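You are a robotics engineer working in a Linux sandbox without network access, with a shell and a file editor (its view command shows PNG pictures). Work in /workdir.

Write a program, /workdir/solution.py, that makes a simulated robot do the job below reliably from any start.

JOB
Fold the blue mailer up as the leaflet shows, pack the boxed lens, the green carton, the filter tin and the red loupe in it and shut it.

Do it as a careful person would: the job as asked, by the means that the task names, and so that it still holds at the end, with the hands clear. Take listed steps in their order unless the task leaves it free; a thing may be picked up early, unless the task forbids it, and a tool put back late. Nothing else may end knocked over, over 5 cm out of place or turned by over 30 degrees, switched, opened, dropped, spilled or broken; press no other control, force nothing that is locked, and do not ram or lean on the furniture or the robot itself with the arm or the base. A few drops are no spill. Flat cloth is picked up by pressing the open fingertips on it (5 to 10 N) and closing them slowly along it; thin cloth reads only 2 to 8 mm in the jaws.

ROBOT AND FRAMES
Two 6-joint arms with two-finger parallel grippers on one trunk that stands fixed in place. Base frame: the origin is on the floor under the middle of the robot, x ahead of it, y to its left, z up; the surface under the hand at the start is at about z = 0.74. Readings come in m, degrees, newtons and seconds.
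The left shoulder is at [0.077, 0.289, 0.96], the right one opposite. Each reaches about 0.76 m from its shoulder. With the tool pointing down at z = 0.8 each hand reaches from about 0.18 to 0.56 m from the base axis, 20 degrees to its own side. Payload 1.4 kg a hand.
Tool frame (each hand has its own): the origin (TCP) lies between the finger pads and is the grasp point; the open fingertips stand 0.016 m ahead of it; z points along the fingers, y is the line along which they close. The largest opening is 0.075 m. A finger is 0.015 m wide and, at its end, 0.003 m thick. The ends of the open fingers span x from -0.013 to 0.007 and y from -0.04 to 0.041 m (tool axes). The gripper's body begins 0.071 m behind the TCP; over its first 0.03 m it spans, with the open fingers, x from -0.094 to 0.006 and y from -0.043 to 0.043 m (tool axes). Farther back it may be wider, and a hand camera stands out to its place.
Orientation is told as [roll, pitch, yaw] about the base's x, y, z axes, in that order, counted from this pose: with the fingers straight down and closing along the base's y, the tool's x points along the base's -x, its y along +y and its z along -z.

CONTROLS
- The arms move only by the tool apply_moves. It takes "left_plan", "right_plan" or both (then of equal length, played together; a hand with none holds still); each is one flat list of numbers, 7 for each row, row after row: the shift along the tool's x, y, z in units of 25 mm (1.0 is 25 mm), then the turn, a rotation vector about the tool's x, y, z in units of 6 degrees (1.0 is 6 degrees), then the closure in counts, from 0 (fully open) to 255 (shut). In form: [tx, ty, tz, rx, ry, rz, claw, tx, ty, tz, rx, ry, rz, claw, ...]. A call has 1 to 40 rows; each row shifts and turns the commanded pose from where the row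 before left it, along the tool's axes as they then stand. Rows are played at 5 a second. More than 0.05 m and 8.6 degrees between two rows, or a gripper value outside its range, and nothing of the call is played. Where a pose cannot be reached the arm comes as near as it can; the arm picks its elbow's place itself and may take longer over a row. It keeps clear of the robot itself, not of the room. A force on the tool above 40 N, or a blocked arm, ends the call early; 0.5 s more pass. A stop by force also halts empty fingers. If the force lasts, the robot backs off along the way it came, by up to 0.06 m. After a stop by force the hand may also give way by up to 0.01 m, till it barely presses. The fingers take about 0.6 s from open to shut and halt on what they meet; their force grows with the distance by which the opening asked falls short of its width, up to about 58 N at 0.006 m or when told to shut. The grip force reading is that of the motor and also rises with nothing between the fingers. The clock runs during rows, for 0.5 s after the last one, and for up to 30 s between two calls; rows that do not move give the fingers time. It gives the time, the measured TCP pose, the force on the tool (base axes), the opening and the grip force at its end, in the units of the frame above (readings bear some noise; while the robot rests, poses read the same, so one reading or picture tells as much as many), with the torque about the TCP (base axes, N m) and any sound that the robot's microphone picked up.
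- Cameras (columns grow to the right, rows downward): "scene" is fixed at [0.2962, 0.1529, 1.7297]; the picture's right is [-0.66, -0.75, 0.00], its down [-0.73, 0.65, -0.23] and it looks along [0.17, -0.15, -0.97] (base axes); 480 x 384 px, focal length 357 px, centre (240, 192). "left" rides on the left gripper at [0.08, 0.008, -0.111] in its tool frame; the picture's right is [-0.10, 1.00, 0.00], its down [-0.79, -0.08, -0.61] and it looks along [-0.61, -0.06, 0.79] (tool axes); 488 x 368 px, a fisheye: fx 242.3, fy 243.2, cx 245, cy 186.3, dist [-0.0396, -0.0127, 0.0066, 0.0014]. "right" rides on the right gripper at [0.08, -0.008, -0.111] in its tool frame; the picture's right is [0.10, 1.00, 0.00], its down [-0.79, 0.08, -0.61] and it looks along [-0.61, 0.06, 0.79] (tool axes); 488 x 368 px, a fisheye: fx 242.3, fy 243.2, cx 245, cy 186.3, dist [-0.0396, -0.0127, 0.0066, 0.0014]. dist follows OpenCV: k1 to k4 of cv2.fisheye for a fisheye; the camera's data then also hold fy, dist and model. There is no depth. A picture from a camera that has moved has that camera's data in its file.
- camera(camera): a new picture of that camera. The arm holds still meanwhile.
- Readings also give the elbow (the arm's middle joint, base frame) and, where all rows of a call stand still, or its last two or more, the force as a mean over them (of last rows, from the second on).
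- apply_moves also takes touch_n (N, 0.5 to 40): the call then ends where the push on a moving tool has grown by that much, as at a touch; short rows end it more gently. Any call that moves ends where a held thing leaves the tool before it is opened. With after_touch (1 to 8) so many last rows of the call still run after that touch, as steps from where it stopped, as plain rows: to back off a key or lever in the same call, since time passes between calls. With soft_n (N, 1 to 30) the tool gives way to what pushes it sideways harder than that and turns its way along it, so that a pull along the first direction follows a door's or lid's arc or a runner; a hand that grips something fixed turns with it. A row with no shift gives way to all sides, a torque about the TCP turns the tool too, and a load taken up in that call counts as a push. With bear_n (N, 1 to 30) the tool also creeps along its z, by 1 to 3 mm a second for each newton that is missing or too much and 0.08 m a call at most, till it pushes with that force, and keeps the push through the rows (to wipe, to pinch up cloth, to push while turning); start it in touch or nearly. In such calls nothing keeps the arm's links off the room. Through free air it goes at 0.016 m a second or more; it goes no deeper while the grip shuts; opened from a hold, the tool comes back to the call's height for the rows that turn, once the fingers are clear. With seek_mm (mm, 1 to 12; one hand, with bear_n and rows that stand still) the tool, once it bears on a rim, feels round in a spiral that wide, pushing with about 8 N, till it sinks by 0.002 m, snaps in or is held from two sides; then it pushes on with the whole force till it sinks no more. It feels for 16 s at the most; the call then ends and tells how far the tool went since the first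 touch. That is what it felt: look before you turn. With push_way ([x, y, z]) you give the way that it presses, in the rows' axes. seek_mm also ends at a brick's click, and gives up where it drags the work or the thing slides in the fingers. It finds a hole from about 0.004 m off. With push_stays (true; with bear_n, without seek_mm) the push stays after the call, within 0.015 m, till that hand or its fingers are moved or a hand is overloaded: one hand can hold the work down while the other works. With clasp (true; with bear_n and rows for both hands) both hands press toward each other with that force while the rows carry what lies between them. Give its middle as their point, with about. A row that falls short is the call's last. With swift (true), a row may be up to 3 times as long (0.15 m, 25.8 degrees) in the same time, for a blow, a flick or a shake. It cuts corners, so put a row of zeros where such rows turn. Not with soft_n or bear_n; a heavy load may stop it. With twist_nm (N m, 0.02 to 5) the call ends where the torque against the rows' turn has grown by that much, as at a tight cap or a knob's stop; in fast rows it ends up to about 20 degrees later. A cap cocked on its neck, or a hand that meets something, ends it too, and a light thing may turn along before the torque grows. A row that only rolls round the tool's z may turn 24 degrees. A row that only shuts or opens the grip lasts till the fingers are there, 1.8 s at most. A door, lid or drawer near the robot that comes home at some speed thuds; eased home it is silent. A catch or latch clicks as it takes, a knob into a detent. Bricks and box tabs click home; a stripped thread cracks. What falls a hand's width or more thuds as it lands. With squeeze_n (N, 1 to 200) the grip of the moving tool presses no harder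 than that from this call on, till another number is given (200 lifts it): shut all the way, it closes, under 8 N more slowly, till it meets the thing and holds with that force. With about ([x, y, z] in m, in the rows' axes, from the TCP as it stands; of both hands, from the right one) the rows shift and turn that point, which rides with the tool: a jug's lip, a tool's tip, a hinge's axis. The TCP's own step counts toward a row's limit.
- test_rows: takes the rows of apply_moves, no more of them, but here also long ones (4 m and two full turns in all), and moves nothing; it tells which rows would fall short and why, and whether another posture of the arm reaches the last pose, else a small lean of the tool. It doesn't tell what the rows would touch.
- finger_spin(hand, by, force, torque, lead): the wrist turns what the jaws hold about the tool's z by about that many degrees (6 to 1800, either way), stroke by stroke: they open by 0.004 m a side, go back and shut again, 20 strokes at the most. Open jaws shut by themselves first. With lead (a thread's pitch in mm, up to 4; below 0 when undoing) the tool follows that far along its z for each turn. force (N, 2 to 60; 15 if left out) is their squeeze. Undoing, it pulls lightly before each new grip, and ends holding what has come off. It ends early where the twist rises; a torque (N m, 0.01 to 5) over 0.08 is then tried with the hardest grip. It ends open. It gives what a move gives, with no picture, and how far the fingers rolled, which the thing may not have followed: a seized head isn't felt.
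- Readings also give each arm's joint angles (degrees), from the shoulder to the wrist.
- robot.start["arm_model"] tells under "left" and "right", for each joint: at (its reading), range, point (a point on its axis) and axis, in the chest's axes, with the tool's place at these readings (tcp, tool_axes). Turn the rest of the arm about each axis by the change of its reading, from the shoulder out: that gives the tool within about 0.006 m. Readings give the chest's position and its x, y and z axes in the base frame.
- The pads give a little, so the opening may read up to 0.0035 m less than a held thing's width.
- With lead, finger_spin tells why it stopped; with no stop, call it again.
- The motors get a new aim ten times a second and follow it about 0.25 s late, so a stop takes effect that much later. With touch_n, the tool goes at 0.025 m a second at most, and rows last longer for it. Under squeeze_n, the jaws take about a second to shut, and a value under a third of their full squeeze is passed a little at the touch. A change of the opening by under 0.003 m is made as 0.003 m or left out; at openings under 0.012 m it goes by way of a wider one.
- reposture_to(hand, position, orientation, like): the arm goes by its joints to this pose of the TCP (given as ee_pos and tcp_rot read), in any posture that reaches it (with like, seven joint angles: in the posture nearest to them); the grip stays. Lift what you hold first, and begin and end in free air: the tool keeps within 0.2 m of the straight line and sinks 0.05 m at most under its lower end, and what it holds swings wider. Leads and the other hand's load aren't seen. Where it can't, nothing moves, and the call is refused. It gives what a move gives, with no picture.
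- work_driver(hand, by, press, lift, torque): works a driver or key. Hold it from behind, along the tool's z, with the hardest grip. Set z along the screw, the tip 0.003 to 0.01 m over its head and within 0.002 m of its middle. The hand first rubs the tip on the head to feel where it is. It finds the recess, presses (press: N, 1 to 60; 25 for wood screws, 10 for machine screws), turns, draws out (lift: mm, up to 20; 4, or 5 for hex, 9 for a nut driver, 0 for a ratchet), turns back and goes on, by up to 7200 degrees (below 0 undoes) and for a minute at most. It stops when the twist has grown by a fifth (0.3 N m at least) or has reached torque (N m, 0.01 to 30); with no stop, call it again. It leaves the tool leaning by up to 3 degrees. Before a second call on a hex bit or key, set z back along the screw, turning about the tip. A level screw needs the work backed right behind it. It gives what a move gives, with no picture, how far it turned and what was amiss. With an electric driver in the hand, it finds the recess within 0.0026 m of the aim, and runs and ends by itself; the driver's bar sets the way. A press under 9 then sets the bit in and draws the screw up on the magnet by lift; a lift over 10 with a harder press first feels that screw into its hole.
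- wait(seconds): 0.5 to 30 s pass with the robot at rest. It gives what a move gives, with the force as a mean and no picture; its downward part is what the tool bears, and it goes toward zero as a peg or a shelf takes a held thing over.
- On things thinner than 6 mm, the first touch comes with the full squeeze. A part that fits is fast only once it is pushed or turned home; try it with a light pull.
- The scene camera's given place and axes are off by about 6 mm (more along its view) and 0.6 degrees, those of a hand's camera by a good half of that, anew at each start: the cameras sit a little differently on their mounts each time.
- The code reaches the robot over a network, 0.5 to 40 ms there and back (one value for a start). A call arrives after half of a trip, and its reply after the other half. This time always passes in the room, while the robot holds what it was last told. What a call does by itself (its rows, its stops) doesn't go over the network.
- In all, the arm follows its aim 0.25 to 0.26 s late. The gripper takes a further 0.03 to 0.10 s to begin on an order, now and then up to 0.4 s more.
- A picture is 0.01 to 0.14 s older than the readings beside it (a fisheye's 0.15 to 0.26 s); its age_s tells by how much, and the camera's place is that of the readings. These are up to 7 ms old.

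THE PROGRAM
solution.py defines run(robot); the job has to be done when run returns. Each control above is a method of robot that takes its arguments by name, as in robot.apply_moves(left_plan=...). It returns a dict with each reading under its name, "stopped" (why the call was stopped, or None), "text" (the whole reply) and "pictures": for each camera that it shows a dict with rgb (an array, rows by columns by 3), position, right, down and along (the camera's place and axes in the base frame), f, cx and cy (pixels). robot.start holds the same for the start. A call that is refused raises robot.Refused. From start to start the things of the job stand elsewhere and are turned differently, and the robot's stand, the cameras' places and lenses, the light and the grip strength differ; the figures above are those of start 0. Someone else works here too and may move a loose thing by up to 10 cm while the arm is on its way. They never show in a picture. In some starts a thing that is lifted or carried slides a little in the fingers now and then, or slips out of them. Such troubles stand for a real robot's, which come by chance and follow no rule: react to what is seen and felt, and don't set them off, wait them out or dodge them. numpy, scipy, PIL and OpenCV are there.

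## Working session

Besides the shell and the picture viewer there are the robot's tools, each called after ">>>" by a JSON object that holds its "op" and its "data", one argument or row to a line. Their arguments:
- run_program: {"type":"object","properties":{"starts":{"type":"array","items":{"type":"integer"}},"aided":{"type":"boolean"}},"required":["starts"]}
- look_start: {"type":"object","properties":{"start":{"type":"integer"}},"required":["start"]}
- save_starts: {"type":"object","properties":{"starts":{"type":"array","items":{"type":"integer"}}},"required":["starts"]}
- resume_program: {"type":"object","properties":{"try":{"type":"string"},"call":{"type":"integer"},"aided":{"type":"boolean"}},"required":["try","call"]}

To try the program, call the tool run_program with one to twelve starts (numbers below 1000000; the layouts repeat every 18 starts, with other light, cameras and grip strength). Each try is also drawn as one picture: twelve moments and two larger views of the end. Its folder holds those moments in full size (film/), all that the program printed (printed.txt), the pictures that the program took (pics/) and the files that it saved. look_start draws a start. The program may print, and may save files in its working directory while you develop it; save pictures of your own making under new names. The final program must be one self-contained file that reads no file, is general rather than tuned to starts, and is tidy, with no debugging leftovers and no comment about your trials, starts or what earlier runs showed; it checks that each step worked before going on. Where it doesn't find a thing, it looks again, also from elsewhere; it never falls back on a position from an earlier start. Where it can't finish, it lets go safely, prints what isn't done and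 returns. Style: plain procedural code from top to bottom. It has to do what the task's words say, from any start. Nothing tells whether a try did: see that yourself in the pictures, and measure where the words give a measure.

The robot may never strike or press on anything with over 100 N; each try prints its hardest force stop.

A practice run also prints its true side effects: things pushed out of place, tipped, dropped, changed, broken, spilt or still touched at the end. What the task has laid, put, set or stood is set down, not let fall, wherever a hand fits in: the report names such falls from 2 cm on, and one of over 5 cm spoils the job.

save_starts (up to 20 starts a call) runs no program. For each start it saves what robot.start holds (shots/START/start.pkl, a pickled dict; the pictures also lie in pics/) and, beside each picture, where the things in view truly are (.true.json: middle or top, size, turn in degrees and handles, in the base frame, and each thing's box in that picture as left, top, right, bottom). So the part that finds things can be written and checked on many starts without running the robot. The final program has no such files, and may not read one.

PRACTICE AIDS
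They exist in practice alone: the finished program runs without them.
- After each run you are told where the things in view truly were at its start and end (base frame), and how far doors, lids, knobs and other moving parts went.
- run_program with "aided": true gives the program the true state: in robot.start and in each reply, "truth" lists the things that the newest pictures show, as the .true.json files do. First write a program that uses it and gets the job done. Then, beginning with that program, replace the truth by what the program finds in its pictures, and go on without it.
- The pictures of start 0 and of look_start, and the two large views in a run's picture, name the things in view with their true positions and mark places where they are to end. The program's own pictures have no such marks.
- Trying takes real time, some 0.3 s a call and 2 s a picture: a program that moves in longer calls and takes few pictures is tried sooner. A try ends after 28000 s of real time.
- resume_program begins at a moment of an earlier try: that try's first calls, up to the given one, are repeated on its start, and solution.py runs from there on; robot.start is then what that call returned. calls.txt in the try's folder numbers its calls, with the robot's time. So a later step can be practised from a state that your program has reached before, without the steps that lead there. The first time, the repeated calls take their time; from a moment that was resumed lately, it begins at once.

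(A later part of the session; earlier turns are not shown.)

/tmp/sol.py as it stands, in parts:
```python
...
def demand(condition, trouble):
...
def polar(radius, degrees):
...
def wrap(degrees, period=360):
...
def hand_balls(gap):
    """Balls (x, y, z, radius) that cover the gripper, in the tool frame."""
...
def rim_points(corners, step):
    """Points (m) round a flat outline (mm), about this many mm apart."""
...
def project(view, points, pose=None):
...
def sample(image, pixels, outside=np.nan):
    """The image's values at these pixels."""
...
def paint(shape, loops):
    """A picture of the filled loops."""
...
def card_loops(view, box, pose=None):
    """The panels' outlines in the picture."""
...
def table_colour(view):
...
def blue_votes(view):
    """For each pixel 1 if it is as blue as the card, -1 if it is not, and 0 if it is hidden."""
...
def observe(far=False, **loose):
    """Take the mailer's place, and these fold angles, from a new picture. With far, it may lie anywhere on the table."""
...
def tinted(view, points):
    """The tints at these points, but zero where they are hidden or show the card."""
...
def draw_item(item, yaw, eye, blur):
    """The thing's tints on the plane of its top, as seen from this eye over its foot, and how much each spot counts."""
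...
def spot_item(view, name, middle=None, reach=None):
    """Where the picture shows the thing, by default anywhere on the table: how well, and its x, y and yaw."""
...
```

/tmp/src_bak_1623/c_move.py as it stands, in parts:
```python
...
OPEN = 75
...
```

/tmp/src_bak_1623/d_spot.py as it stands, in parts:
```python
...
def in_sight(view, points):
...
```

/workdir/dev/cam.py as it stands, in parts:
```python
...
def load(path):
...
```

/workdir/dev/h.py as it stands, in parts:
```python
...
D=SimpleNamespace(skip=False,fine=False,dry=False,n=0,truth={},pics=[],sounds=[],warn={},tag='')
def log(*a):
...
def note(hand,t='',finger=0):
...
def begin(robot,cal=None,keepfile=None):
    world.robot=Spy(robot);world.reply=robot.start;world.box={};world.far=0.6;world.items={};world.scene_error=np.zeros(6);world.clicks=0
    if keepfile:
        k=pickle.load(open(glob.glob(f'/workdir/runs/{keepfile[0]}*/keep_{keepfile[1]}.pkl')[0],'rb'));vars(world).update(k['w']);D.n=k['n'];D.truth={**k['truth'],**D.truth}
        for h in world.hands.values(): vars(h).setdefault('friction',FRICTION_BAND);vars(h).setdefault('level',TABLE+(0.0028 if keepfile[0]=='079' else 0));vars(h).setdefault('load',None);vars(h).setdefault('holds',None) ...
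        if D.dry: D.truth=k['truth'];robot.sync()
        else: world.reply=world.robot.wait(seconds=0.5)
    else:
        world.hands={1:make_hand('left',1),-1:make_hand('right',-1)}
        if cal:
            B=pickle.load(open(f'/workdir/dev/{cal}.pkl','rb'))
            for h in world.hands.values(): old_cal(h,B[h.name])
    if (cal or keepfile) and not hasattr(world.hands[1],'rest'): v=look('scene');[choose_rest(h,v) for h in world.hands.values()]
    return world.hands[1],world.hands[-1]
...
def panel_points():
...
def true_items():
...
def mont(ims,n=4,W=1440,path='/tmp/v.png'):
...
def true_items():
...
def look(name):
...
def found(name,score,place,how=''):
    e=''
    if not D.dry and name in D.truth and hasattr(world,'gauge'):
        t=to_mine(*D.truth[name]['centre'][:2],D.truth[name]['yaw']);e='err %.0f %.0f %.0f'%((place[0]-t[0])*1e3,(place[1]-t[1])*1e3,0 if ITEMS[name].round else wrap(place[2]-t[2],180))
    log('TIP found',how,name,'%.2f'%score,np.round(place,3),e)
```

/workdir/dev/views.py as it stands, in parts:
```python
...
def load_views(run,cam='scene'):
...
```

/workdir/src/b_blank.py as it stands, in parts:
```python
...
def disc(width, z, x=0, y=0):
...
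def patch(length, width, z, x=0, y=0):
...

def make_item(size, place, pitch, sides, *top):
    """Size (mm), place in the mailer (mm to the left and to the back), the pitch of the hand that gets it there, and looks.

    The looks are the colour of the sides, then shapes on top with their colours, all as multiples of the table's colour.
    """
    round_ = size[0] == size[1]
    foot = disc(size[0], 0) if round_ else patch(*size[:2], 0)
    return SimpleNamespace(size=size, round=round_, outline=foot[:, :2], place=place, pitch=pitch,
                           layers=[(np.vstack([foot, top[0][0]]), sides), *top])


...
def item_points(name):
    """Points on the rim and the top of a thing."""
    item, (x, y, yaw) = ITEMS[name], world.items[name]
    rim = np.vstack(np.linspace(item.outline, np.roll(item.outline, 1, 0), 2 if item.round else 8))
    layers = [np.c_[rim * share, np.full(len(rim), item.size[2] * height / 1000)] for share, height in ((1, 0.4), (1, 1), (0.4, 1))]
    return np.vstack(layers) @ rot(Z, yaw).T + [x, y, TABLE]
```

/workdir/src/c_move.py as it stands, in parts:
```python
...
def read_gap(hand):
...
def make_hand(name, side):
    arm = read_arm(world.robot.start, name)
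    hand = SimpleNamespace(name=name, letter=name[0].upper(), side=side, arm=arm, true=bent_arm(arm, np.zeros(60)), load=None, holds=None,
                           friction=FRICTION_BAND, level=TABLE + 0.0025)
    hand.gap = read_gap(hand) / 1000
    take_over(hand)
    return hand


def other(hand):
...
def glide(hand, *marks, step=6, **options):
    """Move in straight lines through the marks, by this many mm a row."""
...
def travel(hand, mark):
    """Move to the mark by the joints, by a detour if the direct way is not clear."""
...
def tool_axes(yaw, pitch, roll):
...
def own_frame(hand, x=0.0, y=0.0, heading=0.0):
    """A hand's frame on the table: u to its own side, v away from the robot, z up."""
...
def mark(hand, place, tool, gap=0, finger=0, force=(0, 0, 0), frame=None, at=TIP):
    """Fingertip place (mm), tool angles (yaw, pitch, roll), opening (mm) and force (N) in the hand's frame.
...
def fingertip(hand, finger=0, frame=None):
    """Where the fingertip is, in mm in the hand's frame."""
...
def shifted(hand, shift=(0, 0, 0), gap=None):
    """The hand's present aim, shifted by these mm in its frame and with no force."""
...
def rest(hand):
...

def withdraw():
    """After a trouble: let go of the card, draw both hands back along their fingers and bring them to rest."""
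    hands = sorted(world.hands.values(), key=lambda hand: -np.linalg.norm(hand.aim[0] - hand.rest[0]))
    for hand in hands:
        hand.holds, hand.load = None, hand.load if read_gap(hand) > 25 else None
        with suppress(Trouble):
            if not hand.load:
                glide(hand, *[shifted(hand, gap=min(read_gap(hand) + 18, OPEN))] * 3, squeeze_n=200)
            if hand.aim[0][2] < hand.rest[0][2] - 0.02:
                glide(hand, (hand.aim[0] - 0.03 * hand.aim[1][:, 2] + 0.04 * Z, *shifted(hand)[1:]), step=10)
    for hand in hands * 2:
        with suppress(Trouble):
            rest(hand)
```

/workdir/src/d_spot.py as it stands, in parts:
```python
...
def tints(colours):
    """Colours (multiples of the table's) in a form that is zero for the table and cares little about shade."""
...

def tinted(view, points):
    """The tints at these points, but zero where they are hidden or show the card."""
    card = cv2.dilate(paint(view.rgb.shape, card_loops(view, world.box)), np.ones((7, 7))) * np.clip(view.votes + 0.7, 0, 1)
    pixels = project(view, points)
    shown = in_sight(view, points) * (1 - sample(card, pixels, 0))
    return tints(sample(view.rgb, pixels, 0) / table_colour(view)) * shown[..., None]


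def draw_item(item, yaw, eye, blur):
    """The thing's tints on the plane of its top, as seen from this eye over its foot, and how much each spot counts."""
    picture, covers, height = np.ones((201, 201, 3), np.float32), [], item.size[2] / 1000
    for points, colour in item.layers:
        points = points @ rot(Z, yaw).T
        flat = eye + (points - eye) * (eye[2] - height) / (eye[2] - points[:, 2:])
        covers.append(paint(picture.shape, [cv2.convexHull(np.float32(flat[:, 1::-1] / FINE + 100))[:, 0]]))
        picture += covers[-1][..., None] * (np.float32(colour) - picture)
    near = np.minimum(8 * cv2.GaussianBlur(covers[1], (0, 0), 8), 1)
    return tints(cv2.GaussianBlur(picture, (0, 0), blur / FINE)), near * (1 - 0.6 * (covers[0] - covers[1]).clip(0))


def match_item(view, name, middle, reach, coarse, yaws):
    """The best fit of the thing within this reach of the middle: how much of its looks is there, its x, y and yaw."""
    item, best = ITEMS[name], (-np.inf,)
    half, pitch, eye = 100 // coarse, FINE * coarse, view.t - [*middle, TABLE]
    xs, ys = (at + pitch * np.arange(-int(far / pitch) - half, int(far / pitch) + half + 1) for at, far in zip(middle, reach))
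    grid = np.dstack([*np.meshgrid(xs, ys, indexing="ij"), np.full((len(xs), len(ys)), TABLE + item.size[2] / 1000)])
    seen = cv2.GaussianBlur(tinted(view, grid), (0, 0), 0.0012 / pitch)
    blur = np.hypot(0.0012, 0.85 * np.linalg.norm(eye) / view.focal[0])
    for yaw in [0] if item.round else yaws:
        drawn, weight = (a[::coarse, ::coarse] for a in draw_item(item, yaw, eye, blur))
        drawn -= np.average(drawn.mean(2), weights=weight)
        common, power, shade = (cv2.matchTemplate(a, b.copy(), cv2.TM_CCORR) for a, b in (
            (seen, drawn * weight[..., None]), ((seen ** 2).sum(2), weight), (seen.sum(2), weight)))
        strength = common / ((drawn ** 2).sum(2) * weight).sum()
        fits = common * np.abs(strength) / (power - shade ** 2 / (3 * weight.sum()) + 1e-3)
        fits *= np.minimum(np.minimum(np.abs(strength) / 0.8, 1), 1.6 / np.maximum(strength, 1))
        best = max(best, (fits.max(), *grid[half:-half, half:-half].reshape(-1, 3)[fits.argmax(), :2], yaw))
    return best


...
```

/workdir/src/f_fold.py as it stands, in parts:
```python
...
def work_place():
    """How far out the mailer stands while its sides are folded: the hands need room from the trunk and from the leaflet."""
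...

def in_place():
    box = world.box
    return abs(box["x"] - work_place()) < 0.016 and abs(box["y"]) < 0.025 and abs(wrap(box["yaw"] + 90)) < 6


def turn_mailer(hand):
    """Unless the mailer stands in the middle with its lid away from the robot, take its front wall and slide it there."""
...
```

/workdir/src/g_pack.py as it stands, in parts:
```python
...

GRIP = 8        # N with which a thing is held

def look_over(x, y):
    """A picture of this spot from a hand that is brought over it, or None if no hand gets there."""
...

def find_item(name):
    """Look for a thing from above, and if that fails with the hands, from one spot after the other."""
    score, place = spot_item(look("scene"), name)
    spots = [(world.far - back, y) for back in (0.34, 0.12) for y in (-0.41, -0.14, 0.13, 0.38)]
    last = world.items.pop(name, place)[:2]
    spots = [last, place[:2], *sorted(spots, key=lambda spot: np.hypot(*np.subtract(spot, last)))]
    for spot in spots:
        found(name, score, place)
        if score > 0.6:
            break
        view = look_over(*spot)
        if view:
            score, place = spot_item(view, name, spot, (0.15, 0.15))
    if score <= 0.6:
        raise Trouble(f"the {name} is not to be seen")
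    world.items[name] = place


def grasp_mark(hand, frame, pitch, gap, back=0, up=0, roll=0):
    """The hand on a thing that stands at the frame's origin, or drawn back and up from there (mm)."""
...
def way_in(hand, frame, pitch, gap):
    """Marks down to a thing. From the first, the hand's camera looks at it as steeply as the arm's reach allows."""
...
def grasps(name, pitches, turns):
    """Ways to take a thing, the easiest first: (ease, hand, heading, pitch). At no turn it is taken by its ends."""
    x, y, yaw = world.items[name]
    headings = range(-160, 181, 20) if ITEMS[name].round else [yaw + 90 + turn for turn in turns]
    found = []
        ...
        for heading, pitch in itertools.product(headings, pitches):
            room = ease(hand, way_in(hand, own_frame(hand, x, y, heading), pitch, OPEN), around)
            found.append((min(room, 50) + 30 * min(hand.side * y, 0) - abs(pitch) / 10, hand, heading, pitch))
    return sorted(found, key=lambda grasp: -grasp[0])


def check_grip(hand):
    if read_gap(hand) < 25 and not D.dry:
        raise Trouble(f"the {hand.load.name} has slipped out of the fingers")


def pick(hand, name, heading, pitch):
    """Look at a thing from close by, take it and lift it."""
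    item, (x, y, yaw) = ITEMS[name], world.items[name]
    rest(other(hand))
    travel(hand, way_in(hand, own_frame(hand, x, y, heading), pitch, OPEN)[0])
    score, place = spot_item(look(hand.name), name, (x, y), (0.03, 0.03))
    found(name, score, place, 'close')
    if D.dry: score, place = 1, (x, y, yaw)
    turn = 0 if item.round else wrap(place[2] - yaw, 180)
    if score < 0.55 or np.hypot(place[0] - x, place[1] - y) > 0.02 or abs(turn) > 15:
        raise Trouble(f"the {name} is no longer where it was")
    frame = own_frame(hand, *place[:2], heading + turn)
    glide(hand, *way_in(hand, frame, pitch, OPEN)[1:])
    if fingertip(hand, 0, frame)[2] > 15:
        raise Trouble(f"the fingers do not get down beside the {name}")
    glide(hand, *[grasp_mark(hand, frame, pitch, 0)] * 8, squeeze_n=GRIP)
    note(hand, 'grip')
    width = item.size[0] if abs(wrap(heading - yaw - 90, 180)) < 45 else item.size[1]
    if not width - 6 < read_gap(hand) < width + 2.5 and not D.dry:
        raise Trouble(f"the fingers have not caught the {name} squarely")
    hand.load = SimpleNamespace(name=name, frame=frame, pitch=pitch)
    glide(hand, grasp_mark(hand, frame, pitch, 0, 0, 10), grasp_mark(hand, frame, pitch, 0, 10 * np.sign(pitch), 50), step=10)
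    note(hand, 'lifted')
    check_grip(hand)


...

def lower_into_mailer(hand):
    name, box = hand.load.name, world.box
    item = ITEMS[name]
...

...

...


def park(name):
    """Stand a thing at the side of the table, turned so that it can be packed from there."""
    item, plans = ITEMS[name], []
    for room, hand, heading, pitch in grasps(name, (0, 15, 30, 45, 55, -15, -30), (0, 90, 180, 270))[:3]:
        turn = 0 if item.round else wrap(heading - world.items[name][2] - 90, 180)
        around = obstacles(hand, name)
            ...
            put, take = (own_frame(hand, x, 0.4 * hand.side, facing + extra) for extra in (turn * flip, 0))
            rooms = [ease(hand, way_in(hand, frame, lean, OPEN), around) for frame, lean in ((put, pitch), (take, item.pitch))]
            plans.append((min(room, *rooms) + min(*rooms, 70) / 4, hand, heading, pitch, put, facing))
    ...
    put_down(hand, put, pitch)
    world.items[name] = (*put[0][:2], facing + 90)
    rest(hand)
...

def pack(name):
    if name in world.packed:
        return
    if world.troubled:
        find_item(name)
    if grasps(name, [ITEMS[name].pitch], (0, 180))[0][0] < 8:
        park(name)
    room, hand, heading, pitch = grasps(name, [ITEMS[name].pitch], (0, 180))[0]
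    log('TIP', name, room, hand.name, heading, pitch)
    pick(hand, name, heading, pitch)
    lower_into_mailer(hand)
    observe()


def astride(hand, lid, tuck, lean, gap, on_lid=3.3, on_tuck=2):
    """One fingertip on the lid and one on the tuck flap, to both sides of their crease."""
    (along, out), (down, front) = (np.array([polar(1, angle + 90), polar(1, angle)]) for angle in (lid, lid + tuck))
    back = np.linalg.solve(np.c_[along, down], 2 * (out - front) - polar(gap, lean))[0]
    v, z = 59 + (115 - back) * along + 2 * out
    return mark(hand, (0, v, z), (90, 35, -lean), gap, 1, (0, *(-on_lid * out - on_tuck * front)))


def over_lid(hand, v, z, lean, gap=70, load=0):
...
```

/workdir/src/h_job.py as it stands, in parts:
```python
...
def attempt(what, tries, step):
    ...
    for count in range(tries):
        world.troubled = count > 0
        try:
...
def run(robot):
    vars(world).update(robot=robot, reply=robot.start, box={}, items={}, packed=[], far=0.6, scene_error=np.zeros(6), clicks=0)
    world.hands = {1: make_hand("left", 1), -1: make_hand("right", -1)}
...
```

View /tmp/v.png

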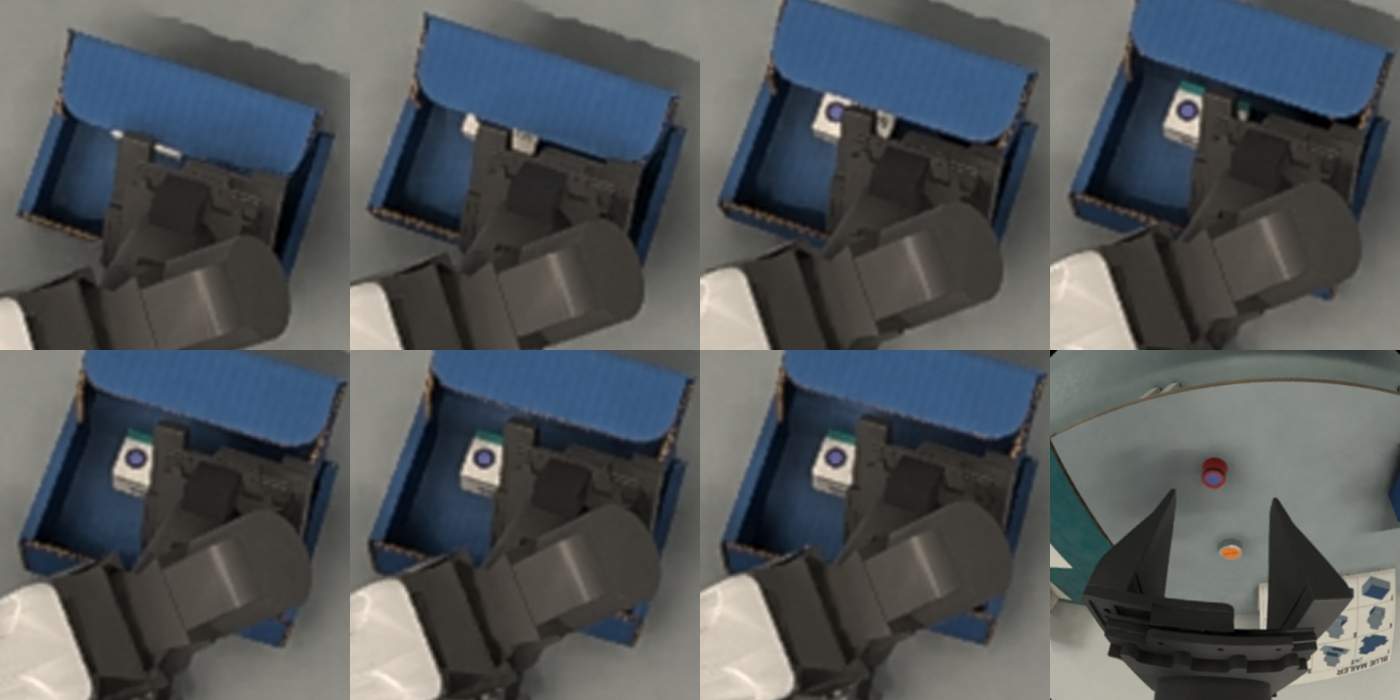

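```bash
cd /workdir && cat > /tmp/ins.py <<'E'
exec(open('/workdir/dev/h.py').read())
world.box=dict(dict.fromkeys(PANELS,90),x=0,y=0,yaw=-90,lid=1,tuck=88,wingL=103,wingR=103)
PP=panel_points();PP={n:(P-[0,0,.7415])[:,[1,0,2]]*1000 for n,P in PP.items() if n!='base'}   # u,v,z
names=np.array(sum([[n]*len(P) for n,P in PP.items()],[]));A=np.vstack(list(PP.values()));T=cKDTree(A)
def boxpts(w,l,h,r=False):
    if r: o=np.array(arc(0,0,w/2,0,345,24))
    else: o=rim_points([(w/2,l/2),(-w/2,l/2),(-w/2,-l/2),(w/2,-l/2)],6)[:,:2]*1000
    return np.vstack([np.c_[o,np.full(len(o),z)] for z in(0,h/2,h)])
def check(size,place,pitch,roll,way,others,rnd=False,show=False):
    g=size[0]+6;B=hand_balls(g/1000)*1000;B=np.vstack([B]+[[-80,s*(g/2+9),-52,12] for s in(1,-1)])
    R0=tool_axes(0,pitch,0);it=(boxpts(*size,rnd)-[0,-2,7])@R0
    W=np.array([*way,(0,3,0)],float);res={}
    O=cKDTree(np.vstack([boxpts(*s,r)+[*p,0] for s,p,r in others])) if others else None
    for a,b in zip(W,W[1:]):
        for s in np.linspace(0,1,7):
            back,up,lean=a+(b-a)*s;R=tool_axes(0,pitch+lean,roll);tip=np.array([place[0],place[1]-2-back,7+up])
            C=(B[:,:3]-TIP*1000)@R.T+tip;d,i=T.query(C);d=d-B[:,3]-1.5
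            for n in set(names[i[d<25]]): res[n]=min(res.get(n,99),d[names[i]==n].min())
            res['table']=min(res.get('table',99),(C[:,2]-B[:,3])[30:].min())
            I=it@R.T+tip
            if up>10: d,i=T.query(I);res['item']=min(res.get('item',99),d.min()-1.5);res['floor']=min(res.get('floor',99),I[:,2].min()+5)
            if O: res['others']=min(res.get('others',99),(O.query(C)[0]-B[:,3]).min()+4)
    if show: print(size,place,pitch,roll,way,{str(k):round(v) for k,v in sorted(res.items(),key=lambda r:r[1])[:7]})
    return min(res.values())
L=((36,52,27),(27,29),False);Cc=((34,56,22),(-26,27),False);Tn=((45,45,20),(29,-23),True)
check((56,34,22),(-31,33),43,7,((50,105,0),(50,45,0),(30,15,0),(5,7,0)),[((52,36,27),(32,33),False)],show=True)
check((45,45,20),(32,-17),27,-7,((10,105,8),(9,33,8),(6,15,3),(4,5,0)),[],True,show=True)
rng=np.random.default_rng(0)
for size,place,roll,others,rnd,x in (((34,56,22),(-26,27),7,[L],False,[43,45,8,45,45,8,35,25,4,18,10,0]),((45,45,20),(29,-23),-7,[L,Cc],True,[25,4,10,4,33,10,3,18,4,2,7,0])):
    f=lambda x,show=False:check(size,place,x[0],roll,((x[1],105,x[2]),tuple(x[3:6]),tuple(x[6:9]),tuple(x[9:12])),others,rnd,show)
    x=np.array(x);best=f(x)
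    for k in range(900):
        y=x+np.int32(np.round(rng.normal(size=12)*2.5*(rng.random(12)<.3)));y[[4,7,10]]=np.maximum(y[[4,7,10]],[20,12,6]);v=f(y)
        if v>=best: x,best=y,v
    f(x.tolist(),True)
E
time python3 /tmp/ins.py
```

```text
(56, 34, 22) (-31, 33) 43 7 ((50, 105, 0), (50, 45, 0), (30, 15, 0), (5, 7, 0)) {'tuck': -5, 'wingR': -5, 'lid': -3, 'others': 0, 'topR': 8, 'innerR': 8, 'front': 13}
(45, 45, 20) (32, -17) 27 -7 ((10, 105, 8), (9, 33, 8), (6, 15, 3), (4, 5, 0)) {'tuck': -10, 'wingL': 2, 'front': 6, 'item': 8, 'innerL': 13, 'topL': 13, 'floor': 14}
(34, 56, 22) (-26, 27) 44 7 ((37, 105, 19), (51, 93, 27), (48, 23, -4), (14, 8, 5)) {'others': 3, 'lid': 5, 'front': 5, 'item': 7, 'tuck': 11, 'wingR': 11, 'floor': 12}
(45, 45, 20) (29, -23) 22 -7 ((26, 105, 26), (-10, 25, 23), (-19, 12, 12), (-6, 6, 1)) {'wingL': 5, 'tuck': 6, 'item': 8, 'front': 8, 'others': 10, 'floor': 12, 'lid': 12}
real	0m36.533s
user	0m36.083s
sys	0m0.138s
```

```bash
cd /workdir && cat > /tmp/a.py <<'E'
exec(open('/workdir/dev/views.py').read())
V=[v for v in load_views('118_start49','scene') if v.n>683][:2];v=V[1];world.box=v.prior;world.far=.66
t=v.true_items['boxed lens'];print(t,{k:round(x,3) for k,x in v.prior.items() if k in('x','y','yaw')},table_colour(v))
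print(spot_item(v,'boxed lens',t[:2],(.004,.004)))
g=np.dstack([*np.meshgrid(t[0]+np.arange(-100,101)*.0005,t[1]+np.arange(-100,101)*.0005,indexing='ij'),np.full((201,201),TABLE+.027)])
a=tinted(v,g);d,w=draw_item(ITEMS['boxed lens'],t[2],v.t-[*t[:2],TABLE],.002)
mont([np.uint8(np.clip(x,0,255)) for x in(sample(v.rgb,project(v,g)),128+a*150,128+d*150,np.dstack([w]*3)*255)],4,1000)
E
python3 /tmp/a.py
```

```text
(np.float64(0.3879374889453567), np.float64(0.03994165895763632), np.float64(90.02672716652705)) {'x': np.float64(0.403), 'y': np.float64(0.001), 'yaw': np.float64(-88.728)} [135.022 144.445 152.256]
(np.float32(0.41449738), (np.float64(0.3874374889453567), np.float64(0.03894165895763632), 90))
```

View /tmp/v.png

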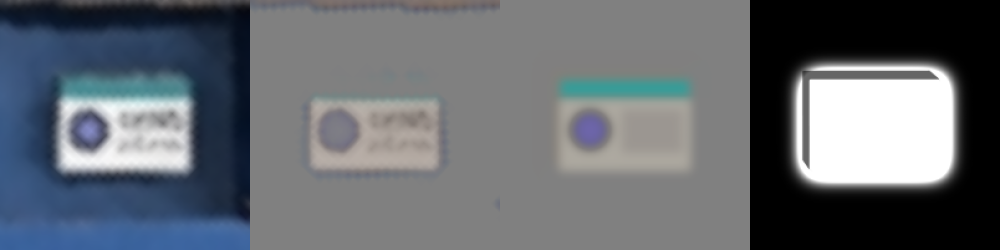

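```bash
cd /workdir && sed -i '/^check((56,34/,$d' /tmp/ins.py && cat >> /tmp/ins.py <<'E'
def way(v,p,A=(-27,50),B=(-23,49),C=(-19,.5,22),Dd=(.6,2,8)):
    vs=(A[0],B[0],C[0],C[0]+(v-2-C[0])*Dd[0]);ups=(100,42,C[2],Dd[2]);ps=(A[1],B[1],p+(B[1]-p)*C[1],p+Dd[1])
    return [(round(v-2-a),u,round(q-p)) for a,u,q in zip(vs,ups,ps)]
Lo=((38,38,28),(-29,-22),True)
for kw in({},dict(A=(-27,54),B=(-23,52),C=(-19,.45,22))):
  for it,p,roll,o in((L,45,-7,[]),(Cc,45,7,[L]),(Tn,23,-7,[L,Cc]),(Lo,23,7,[L,Cc,Tn])):
    check(it[0],it[1],p,roll,way(it[1][1],p,**kw),o,it[2],True)
E
python3 /tmp/ins.py
```

```text
(36, 52, 27) (27, 29) 45 -7 [(54, 100, 5), (50, 42, 4), (46, 22, 2), (18, 8, 2)] {'front': 2, 'lid': 5, 'item': 10, 'wingL': 10, 'tuck': 12, 'floor': 12, 'topL': 20}
(34, 56, 22) (-26, 27) 45 7 [(52, 100, 5), (48, 42, 4), (44, 22, 2), (18, 8, 2)] {'front': 2, 'others': 3, 'lid': 6, 'item': 8, 'tuck': 12, 'wingR': 12, 'floor': 12}
(45, 45, 20) (29, -23) 23 -7 [(2, 100, 27), (-2, 42, 26), (-6, 22, 13), (-2, 8, 2)] {'tuck': 4, 'wingL': 5, 'front': 7, 'item': 10, 'floor': 12, 'lid': 18, 'innerL': 18}
(38, 38, 28) (-29, -22) 23 7 [(3, 100, 27), (-1, 42, 26), (-5, 22, 13), (-2, 8, 2)] {'tuck': 4, 'others': 5, 'wingR': 8, 'front': 8, 'item': 10, 'floor': 13, 'lid': 17}
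(36, 52, 27) (27, 29) 45 -7 [(54, 100, 9), (50, 42, 7), (46, 22, 3), (18, 8, 2)] {'front': 1, 'lid': 5, 'item': 9, 'wingL': 10, 'floor': 12, 'tuck': 15, 'topL': 20}
(34, 56, 22) (-26, 27) 45 7 [(52, 100, 9), (48, 42, 7), (44, 22, 3), (18, 8, 2)] {'front': 1, 'others': 3, 'lid': 6, 'item': 7, 'wingR': 12, 'floor': 12, 'tuck': 15}
(45, 45, 20) (29, -23) 23 -7 [(2, 100, 31), (-2, 42, 29), (-6, 22, 13), (-2, 8, 2)] {'tuck': 4, 'wingL': 5, 'front': 7, 'item': 10, 'floor': 12, 'lid': 18, 'innerL': 18}
(38, 38, 28) (-29, -22) 23 7 [(3, 100, 31), (-1, 42, 29), (-5, 22, 13), (-2, 8, 2)] {'tuck': 4, 'others': 5, 'wingR': 8, 'front': 8, 'item': 10, 'floor': 13, 'lid': 17}
```

```bash
cd /workdir && cp -r src /tmp/src_118 && python3 - <<'E'
import sys;sys.path.insert(0,'/workdir/dev');from ed import *
s=open('src/b_blank.py').read()
i=s.index('def make_item')
s=s[:i]+'''def lying(*discs):
    """These discs of a round thing that lies on its side."""
    return np.vstack(discs)[:, ::-1] + [-0.014, 0, 0.017]


def make_shape(size, sides, *top):
    """A thing's length, width and height (mm), the colour of its sides, and shapes on top with their colours.

    Colours are multiples of the table's.
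    """
    round_ = size[0] == size[1]
    foot = disc(size[0], 0) if round_ else patch(*size[:2], 0)
    return SimpleNamespace(size=size, round=round_, outline=foot[:, :2], layers=[(np.vstack([foot, top[0][0]]), sides), *top])


def tumbled(shape, *sizes):
    """The looks of a box that shows one of its plain faces."""
    return [shape, *(make_shape(size, shape.layers[0][1], (patch(*size), shape.layers[1][1])) for size in sizes)]


# For each thing its place in the mailer (mm to the left and to the back), and its shapes: upright, then as it may lie after a fall.
ITEMS = {
    "boxed lens": SimpleNamespace(place=(27, 29), shapes=tumbled(
        make_shape((52, 36, 27), (1.0, 0.95, 0.9), (patch(52, 36, 27), (1.65, 1.6, 1.5)),
                   (patch(52, 7, 27, 0, 14.5), (0.4, 1.0, 0.97)), (patch(24, 17, 27, 11, -2.5), (1.35, 1.3, 1.25)),
                   (disc(16, 27, -14, -2), (0.25, 0.25, 0.3)), (disc(10, 27, -14, -2), (0.85, 0.8, 1.35))),
        (52, 36, 27), (52, 27, 36))),
    "green carton": SimpleNamespace(place=(-26, 27), shapes=tumbled(
        make_shape((56, 34, 22), (0.2, 0.68, 0.28), (patch(56, 34, 22), (0.43, 1.25, 0.6)),
                   (patch(48, 6, 22, 0, 5), (1.05, 1.6, 1.1)), (patch(32, 6, 22, 0, -9), (0.8, 1.4, 0.9))),
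        (56, 34, 22), (56, 22, 34))),
    "filter tin": SimpleNamespace(place=(29, -23), shapes=[
        make_shape((45, 45, 20), (0.9, 0.9, 0.9), (disc(45, 20), (1.3, 1.3, 1.3)), (disc(36, 20), (1.7, 0.88, 0.36))),
        make_shape((45, 45, 20), (0.9, 0.9, 0.9), (disc(45, 20), (1.3, 1.3, 1.3)))]),
    "red loupe": SimpleNamespace(place=(-29, -22), shapes=[
        make_shape((38, 38, 28), (0.9, 0.35, 0.35), (disc(31, 28), (1.4, 0.42, 0.45)), (disc(21, 28), (0.75, 0.76, 1.25))),
        make_shape((38, 38, 28), (0.9, 0.35, 0.35), (disc(38, 28), (1.2, 0.35, 0.35)), (disc(32, 28), (0.6, 0.2, 0.2))),
        make_shape((28, 35, 35), (0.8, 0.8, 0.8), (lying(disc(38, 0), disc(28, 28)), (1.2, 0.35, 0.33)),
                   (lying(disc(31, 20), disc(31, 27)), (0.4, 0.35, 0.35)))]),
}


def item_points(name):
    """Points on the rim and the top of a thing."""
    shape, (x, y, yaw) = world.shapes[name], world.items[name]
    rim = np.vstack(np.linspace(shape.outline, np.roll(shape.outline, 1, 0), 2 if shape.round else 8))
    layers = [np.c_[rim * share, np.full(len(rim), shape.size[2] * height / 1000)] for share, height in ((1, 0.4), (1, 1), (0.4, 1))]
    return np.vstack(layers) @ rot(Z, yaw).T + [x, y, TABLE]
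'''
open('src/b_blank.py','w').write(s)
s=open('src/d_spot.py').read()
s=s.replace('def draw_item(item,','def draw_item(shape,').replace('item.size','shape.size').replace('item.layers','shape.layers').replace('item.round','shape.round').replace('draw_item(item,','draw_item(shape,')
s=s.replace('view, name,','view, shape,').replace('    item, best = ITEMS[name], (-np.inf,)\n','    best = (-np.inf,)\n')
open('src/d_spot.py','w').write(s)
fun('src/d_spot.py','tinted','''def tinted(view, points):
    """The tints at these points, but zero where they are hidden or show the card."""
    card = cv2.dilate(paint(view.rgb.shape, card_loops(view, world.box)), np.ones((7, 7))) * np.clip(view.votes + 0.7, 0, 1)
    pixels = project(view, points)
    colours = tints(sample(view.rgb, pixels, 0) / table_colour(view))
    unlike = np.clip(np.abs(colours @ [-0.45, 1, -0.55]) / 0.12 - 1, 0, 1)      # greener or redder than the card's blue
    return colours * (in_sight(view, points) * (1 - sample(card, pixels, 0) * (1 - unlike)))[..., None]
''')
sub('dev/h.py',"world.clicks=0\n","world.clicks=0;world.shapes={n:i.shapes[0] for n,i in ITEMS.items()}\n")
sub('dev/h.py',"vars(h).setdefault('holds',None);","vars(h).setdefault('holds',None);vars(h).setdefault('way_out',[]);")
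sub('dev/h.py',"0 if ITEMS[name].round","0 if ITEMS[name].shapes[0].round")
E
cat > /tmp/a.py <<'E'
exec(open('/workdir/dev/views.py').read())
ims=[];world.far=.66
for run,name,sel in(('118_start49','boxed lens',lambda v:v.n>683),('118_start51','red loupe',lambda v:v.n>768)):
  for v in [v for v in load_views(run,None) if sel(v) and name in v.fresh][1:5]:
    v.votes=blue_votes(v);world.box=v.prior;t=v.true_items[name];R=[spot_item(v,s,t[:2],(.04,.04)) for s in ITEMS[name].shapes]
    print(run,v.cam,[(round(float(s),2),round((p[0]-t[0])*1e3),round((p[1]-t[1])*1e3),round(p[2])) for s,p in R])
    k=int(np.argmax([r[0] for r in R]));s=ITEMS[name].shapes[k];p=R[k][1]
    g=np.dstack([*np.meshgrid(p[0]+np.arange(-100,101)*.0005,p[1]+np.arange(-100,101)*.0005,indexing='ij'),np.full((201,201),TABLE+s.size[2]/1000)])
    a=tinted(v,g);d,w=draw_item(s,p[2],v.t-[*p[:2],TABLE],.002);ims+=[np.uint8(np.clip(x,0,255)) for x in(sample(v.rgb,project(v,g),0),128+a*150,128+d*150)]
mont(ims,12,1440)
E
python3 /tmp/a.py
```

```text
Traceback (most recent call last):
  File "/tmp/a.py", line 5, in <module>
    v.votes=blue_votes(v);world.box=v.prior;t=v.true_items[name];R=[spot_item(v,s,t[:2],(.04,.04)) for s in ITEMS[name].shapes]
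                                                                    ~~~~~~~~~^^^^^^^^^^^^^^^^^^^^^
  File "/workdir/src/d_spot.py", line 58, in spot_item
    fit = match_item(view, shape, middle, reach, 4, range(0, 360, 10))
  File "/workdir/src/d_spot.py", line 45, in match_item
    common, power, shade = (cv2.matchTemplate(a, b.copy(), cv2.TM_CCORR) for a, b in (
    ^^^^^^^^^^^^^^^^^^^^
  File "/workdir/src/d_spot.py", line 45, in <genexpr>
    common, power, shade = (cv2.matchTemplate(a, b.copy(), cv2.TM_CCORR) for a, b in (
                            ~~~~~~~~~~~~~~~~~^^^^^^^^^^^^^^^^^^^^^^^^^^^
cv2.error: OpenCV(4.12.0) /io/opencv/modules/imgproc/src/templmatch.cpp:1168: error: (-215:Assertion failed) (depth == CV_8U || depth == CV_32F) && type == _templ.type() && _img.dims() <= 2 in function 'matchTemplate'
```

View /tmp/v.png

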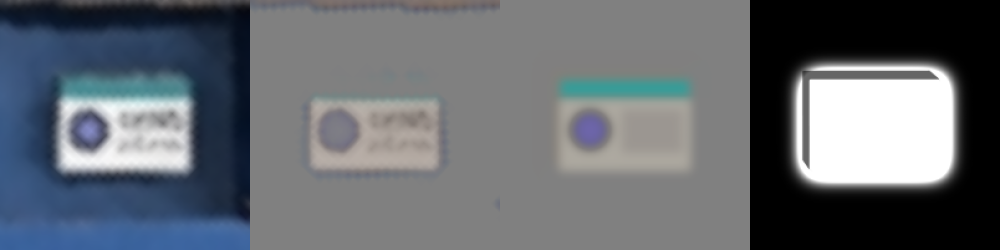

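```bash
cd /workdir && sed -i 's/colours @ \[-0.45, 1, -0.55\]/colours @ np.float32([-0.45, 1, -0.55])/' src/d_spot.py && python3 /tmp/a.py
```

```text
118_start49 scene [(0.66, -1, -1, 90), (0.31, 4, -1, 270), (0.39, 3, -2, 270)]
118_start49 left [(0.0, -53, -53, 365), (0.0, -53, -53, 365), (0.0, -53, -53, 365)]
118_start49 left [(0.26, 3, -1, 91), (0.13, -46, -5, 85), (0.03, -8, -41, 171)]
118_start49 left [(0.0, 46, 47, -15), (0.02, 41, 53, 19), (0.02, 41, 53, 199)]
118_start51 scene [(0.29, 2, -2, 0), (0.82, 1, -3, 0), (0.92, 0, 0, 119)]
118_start51 right [(0.33, 1, -7, 0), (0.86, -1, -7, 0), (0.82, 5, -5, 318)]
118_start51 right [(0.16, -3, 1, 0), (0.68, -2, -1, 0), (0.95, 0, 3, 121)]
118_start51 right [(0.35, -1, -7, 0), (0.89, -2, -8, 0), (0.8, 4, -5, 324)]
```

View /tmp/v.png

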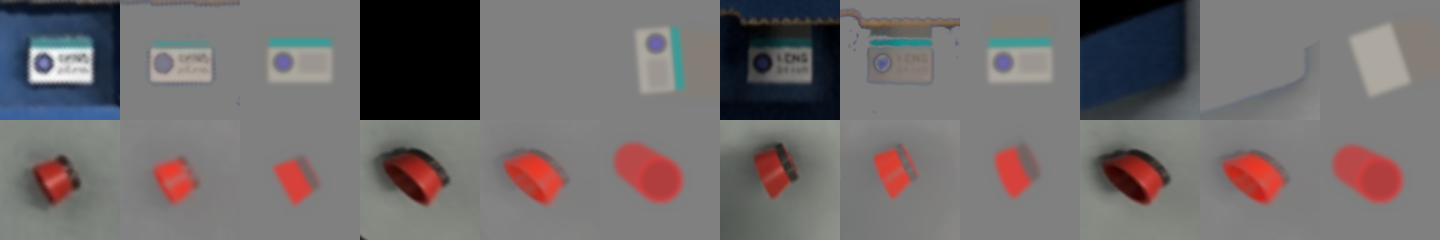

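```bash
cd /workdir && python3 - <<'E'
import sys;sys.path.insert(0,'/workdir/dev');from ed import *
f='src/g_pack.py'
sub(f,'GRIP = 8 ','GRIP = 12')
fun(f,'find_item','''def in_mailer(place):
    """How far (mm) this place is to the left and to the back of the mailer's middle, or None if it is not within the walls."""
    box = world.box
    right, back = np.subtract(place[:2], (box["x"], box["y"])) @ rot(Z, box["yaw"])[:2, :2] * 1000
    return np.array([-right, back]) if box["innerL"] and abs(right) < 85 and abs(back) < 57 else None


def recognise(view, name, least, *where):
    """Note where and how the thing lies, if the picture shows it that well. Gives its likeliest place."""
    def taken(place):
        inside = in_mailer(place)
        if inside is not None:
            return any(np.linalg.norm(inside - ITEMS[packed].place) < 15 for packed in world.packed)
        return any(np.hypot(x - place[0], y - place[1]) < 0.025 for x, y, _ in world.items.values())

    shapes = ITEMS[name].shapes[:None if name in world.handled else 1]
    fits = [(*spot_item(view, shape, *where), shape) for shape in shapes]
    score, place, shape = max(fits, key=lambda fit: fit[0] + 0.1 * (fit[2] is shapes[0]) - taken(fit[1]))
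    found(name, score, place, str(shape.size))
    if score > least and not taken(place):
        world.items[name], world.shapes[name] = place, shape
    return place[:2]


def find_item(name):
    """Look for a thing from above, and if that fails with the hands: in one spot after the other, and under the tuck flap."""
    view, last = look("scene"), world.items.pop(name, None)
    guess = recognise(view, name, 0.6)
    inside = [(world.box["x"], world.box["y"]), (0.04, 0.065)] if world.box["innerL"] else None
    if inside and name not in world.items:
        recognise(view, name, 0.45, *inside)
    last = last[:2] if last else guess
    spots = [(world.far - back, y) for back in (0.34, 0.12) for y in (-0.41, -0.14, 0.13, 0.38)]
    for spot in [last, guess, *sorted(spots, key=lambda spot: np.hypot(*np.subtract(spot, last)))]:
        view = name not in world.items and look_over(*spot)
        if view:
            recognise(view, name, 0.6, spot, (0.15, 0.15))
    if inside and name not in world.items:
        left, right = world.hands.values()
        rest(right)
        travel(left, mark(left, (0, -50, 110), (0, 30, 0), OPEN))
        recognise(look(left.name), name, 0.2, *inside)
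    demand(name in world.items, f"the {name} is not to be seen")
''')
sub(f,"At no turn it is taken by its ends.","At no turn it is taken across its width.")
sub(f,"if ITEMS[name].round else [yaw + 90 + turn for turn in turns]","if world.shapes[name].round else [yaw + turn for turn in turns]")
fun(f,'check_grip','''def check_grip(hand, name):
    demand(read_gap(hand) > 17, f"the {name} has slipped out of the fingers")
''')
fun(f,'pick','''def pick(hand, name, heading, pitch):
    """Look at a thing from close by, take it and lift it."""
    shape, (x, y, yaw) = world.shapes[name], world.items[name]
    rest(other(hand))
    travel(hand, way_in(hand, own_frame(hand, x, y, heading), pitch, OPEN)[0])
    score, place = spot_item(look(hand.name), shape, (x, y), (0.03, 0.03))
    found(name, score, place, 'close')
    if D.dry: score, place = 1, (x, y, yaw)
    turn = 0 if shape.round else wrap(place[2] - yaw, 180)
    demand(score > 0.55 and np.hypot(place[0] - x, place[1] - y) < 0.02 and abs(turn) < 25, f"the {name} is no longer where it was")
    frame = own_frame(hand, *place[:2], heading + turn)
    glide(hand, *way_in(hand, frame, pitch, OPEN)[1:])
    world.handled.add(name)
    demand(fingertip(hand, 0, frame)[2] < 15, f"the fingers do not get down beside the {name}")
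    glide(hand, *[grasp_mark(hand, frame, pitch, 0)] * 8, squeeze_n=GRIP)
    note(hand, 'grip')
    width, slack = shape.size[int(abs(wrap(heading - yaw, 180)) < 45)], 0 if shape is ITEMS[name].shapes[0] else 6
    demand(width - 6 - slack < read_gap(hand) < width + 2.5 + slack, f"the fingers have not caught the {name} squarely")
    hand.load = SimpleNamespace(name=name, frame=frame, pitch=pitch)
    glide(hand, grasp_mark(hand, frame, pitch, 0, 0, 10), grasp_mark(hand, frame, pitch, 0, 10 * np.sign(pitch), 50), step=10)
    note(hand, 'lifted')
    check_grip(hand, name)
''')
sub(f,"""    check_grip(hand)
    hand.load, marks""","""    check_grip(hand, hand.load.name)
    hand.load, marks""")
fun(f,'lower_into_mailer','''def pitch_for(place):
    """The pitch at which the hand gets to a place in the mailer between the front wall and the tuck flap."""
    return np.interp(place[1], (-23, 27), (23, 44))


def way_into_mailer(hand, place, gap):
    """Marks that lead under the tuck flap and between the wings to a place in the mailer."""
    u, v, pitch = hand.side * place[0], place[1] - 2, pitch_for(place)
    stations = ((-27, 105, 50), (-23, 49, 49), (-15, 29, (49 + pitch) / 2), (0.6 * v - 6, 15, pitch + 2), (v, 10, pitch))
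    return [mark(hand, (u, v, z), (0, lean, -u / 4), gap) for v, z, lean in stations]


def set_in_place(hand, name, marks):
    """Lead a thing through the marks to its place in the mailer, let it go and come out."""
    glide(hand, *marks, step=8)
    note(hand, 'set')
    check_grip(hand, name)
    demand(fingertip(hand)[2] < 24, f"the {name} does not get down into the mailer")
    hand.load = None
    world.packed.append(name)
    del world.items[name]
    glide(hand, *[shifted(hand, gap=read_gap(hand) + 8)] * 4, squeeze_n=200)
    come_out(hand)
    note(hand, 'out')
    rest(hand)


def lower_into_mailer(hand, name):
    marks = way_into_mailer(hand, ITEMS[name].place, 0)
    travel(hand, marks[0])
    check_grip(hand, name)
    hand.way_out = marks[::-1]
    set_in_place(hand, name, marks[1:])


def shift_in_mailer(name, place):
    """Take a thing that has fallen into the mailer to its place there."""
    shape, hand = world.shapes[name], world.hands[1 if place[0] > 0 else -1]
    cos, sin = np.abs(polar(1, 0 if shape.round else world.items[name][2] - world.box["yaw"]))
    gap = min(shape.size[0] * cos + shape.size[1] * sin + 14, OPEN)
    marks = way_into_mailer(hand, np.clip(place, (-42, -30), (42, 30)), gap)
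    rest(other(hand))
    travel(hand, marks[0])
    hand.way_out = marks[::-1]
    glide(hand, *marks[1:])
    glide(hand, *[shifted(hand, gap=0)] * 8, squeeze_n=GRIP)
    note(hand, 'regrip')
    check_grip(hand, name)
    marks = way_into_mailer(hand, ITEMS[name].place, 0)
    hand.way_out = marks[::-1]
    set_in_place(hand, name, [shifted(hand, (0, 0, 6)), *marks[-2:]])
''')
sub(f,"item, plans = ITEMS[name], []","plans = []")
sub(f,"turn = 0 if item.round else wrap(heading - world.items[name][2] - 90, 180)","turn = 0 if world.shapes[name].round else wrap(heading - world.items[name][2], 180)")
sub(f,"for frame, lean in ((put, pitch), (take, item.pitch))]","\n                     for frame, lean in ((put, pitch), (take, pitch_for(ITEMS[name].place)))]")
sub(f,"OPEN), around) \n","OPEN), around)\n")
sub(f,"facing + 90)","facing)")
fun(f,'pack','''def pack(name):
    if name in world.packed:
        return
    if world.troubled:
        find_item(name)
    if not in_place(3):
        turn_mailer(world.hands[1])
    place, pitches = in_mailer(world.items[name]), [pitch_for(ITEMS[name].place)]
    if place is None:
        if grasps(name, pitches, (0, 180))[0][0] < 8:
            park(name)
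        room, hand, heading, pitch = grasps(name, pitches, (0, 180))[0]
        log('TIP', name, room, hand.name, heading, pitch)
        pick(hand, name, heading, pitch)
        lower_into_mailer(hand, name)
    elif np.linalg.norm(place - ITEMS[name].place) > 8 and world.troubled < 4:
        shift_in_mailer(name, place)
    else:
        world.packed.append(name)
        del world.items[name]
    observe()
''')
sub(f,"room, hand, heading, pitch = grasps(name, pitches","_, hand, heading, pitch = grasps(name, pitches");sub(f,"log('TIP', name, room,","log('TIP', name, _,")
fun('src/f_fold.py','in_place','''def in_place(slack=1):
    box = world.box
    return max(abs(box["x"] - work_place()) / 0.016, abs(box["y"]) / 0.025, abs(wrap(box["yaw"] + 90)) / 6) < slack
''')
f='src/c_move.py'
sub(f,"load=None, holds=None,\n                           friction","load=None, holds=None,\n                           way_out=[], friction")
sub(f,'def withdraw():','''def come_out(hand):
    """Go back up the way by which the hand came into the mailer."""
    marks, hand.way_out = hand.way_out, []
    glide(hand, *((p, R, hand.gap, force) for p, R, _, force in marks if p[2] > hand.aim[0][2] + 0.002 or p is marks[-1][0]))


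def withdraw():''')
sub(f,"""            if hand.aim[0][2] < hand.rest[0][2] - 0.02:""","""            if hand.way_out:
                come_out(hand)
            elif hand.aim[0][2] < hand.rest[0][2] - 0.02:""")
sub(f,"read_gap(hand) > 25 else","read_gap(hand) > 17 else")
sub('src/h_job.py',"world.troubled = count > 0","world.troubled = count")
sub('src/h_job.py',"packed=[], far=0.6, scene_error=np.zeros(6), clicks=0)","shapes={}, handled=set(), packed=[], far=0.6,\n                       scene_error=np.zeros(6), clicks=0)")
sub('dev/h.py',"world.clicks=0;","world.clicks=0;world.handled=set();")
E
grep -n "def " src/g_pack.py | cut -c1-60 | tr '\n' ' '
```

```text
6:def look_over(x, y): 22:def in_mailer(place): 29:def recognise(view, name, least, *where): 31:    def taken(place): 46:def find_item(name): 67:def grasp_mark(hand, frame, pitch, gap, back=0, up=0, rol 72:def way_in(hand, frame, pitch, gap): 80:def grasps(name, pitches, turns): 93:def check_grip(hand, name): 97:def pick(hand, name, heading, pitch): 121:def put_down(hand, frame, pitch): 130:def pitch_for(place): 135:def way_into_mailer(hand, place, gap): 142:def set_in_place(hand, name, marks): 157:def lower_into_mailer(hand, name): 165:def shift_in_mailer(name, place): 183:def park(name): 202:def clear_away(name): 211:def pack(name): 234:def astride(hand, lid, tuck, lean, gap, on_lid=3.3, on_t 242:def over_lid(hand, v, z, lean, gap=70, load=0): 246:def lid_angle(hand): 256:def lead_lid_down(hand): 269:def shut_lid(hand): 
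```

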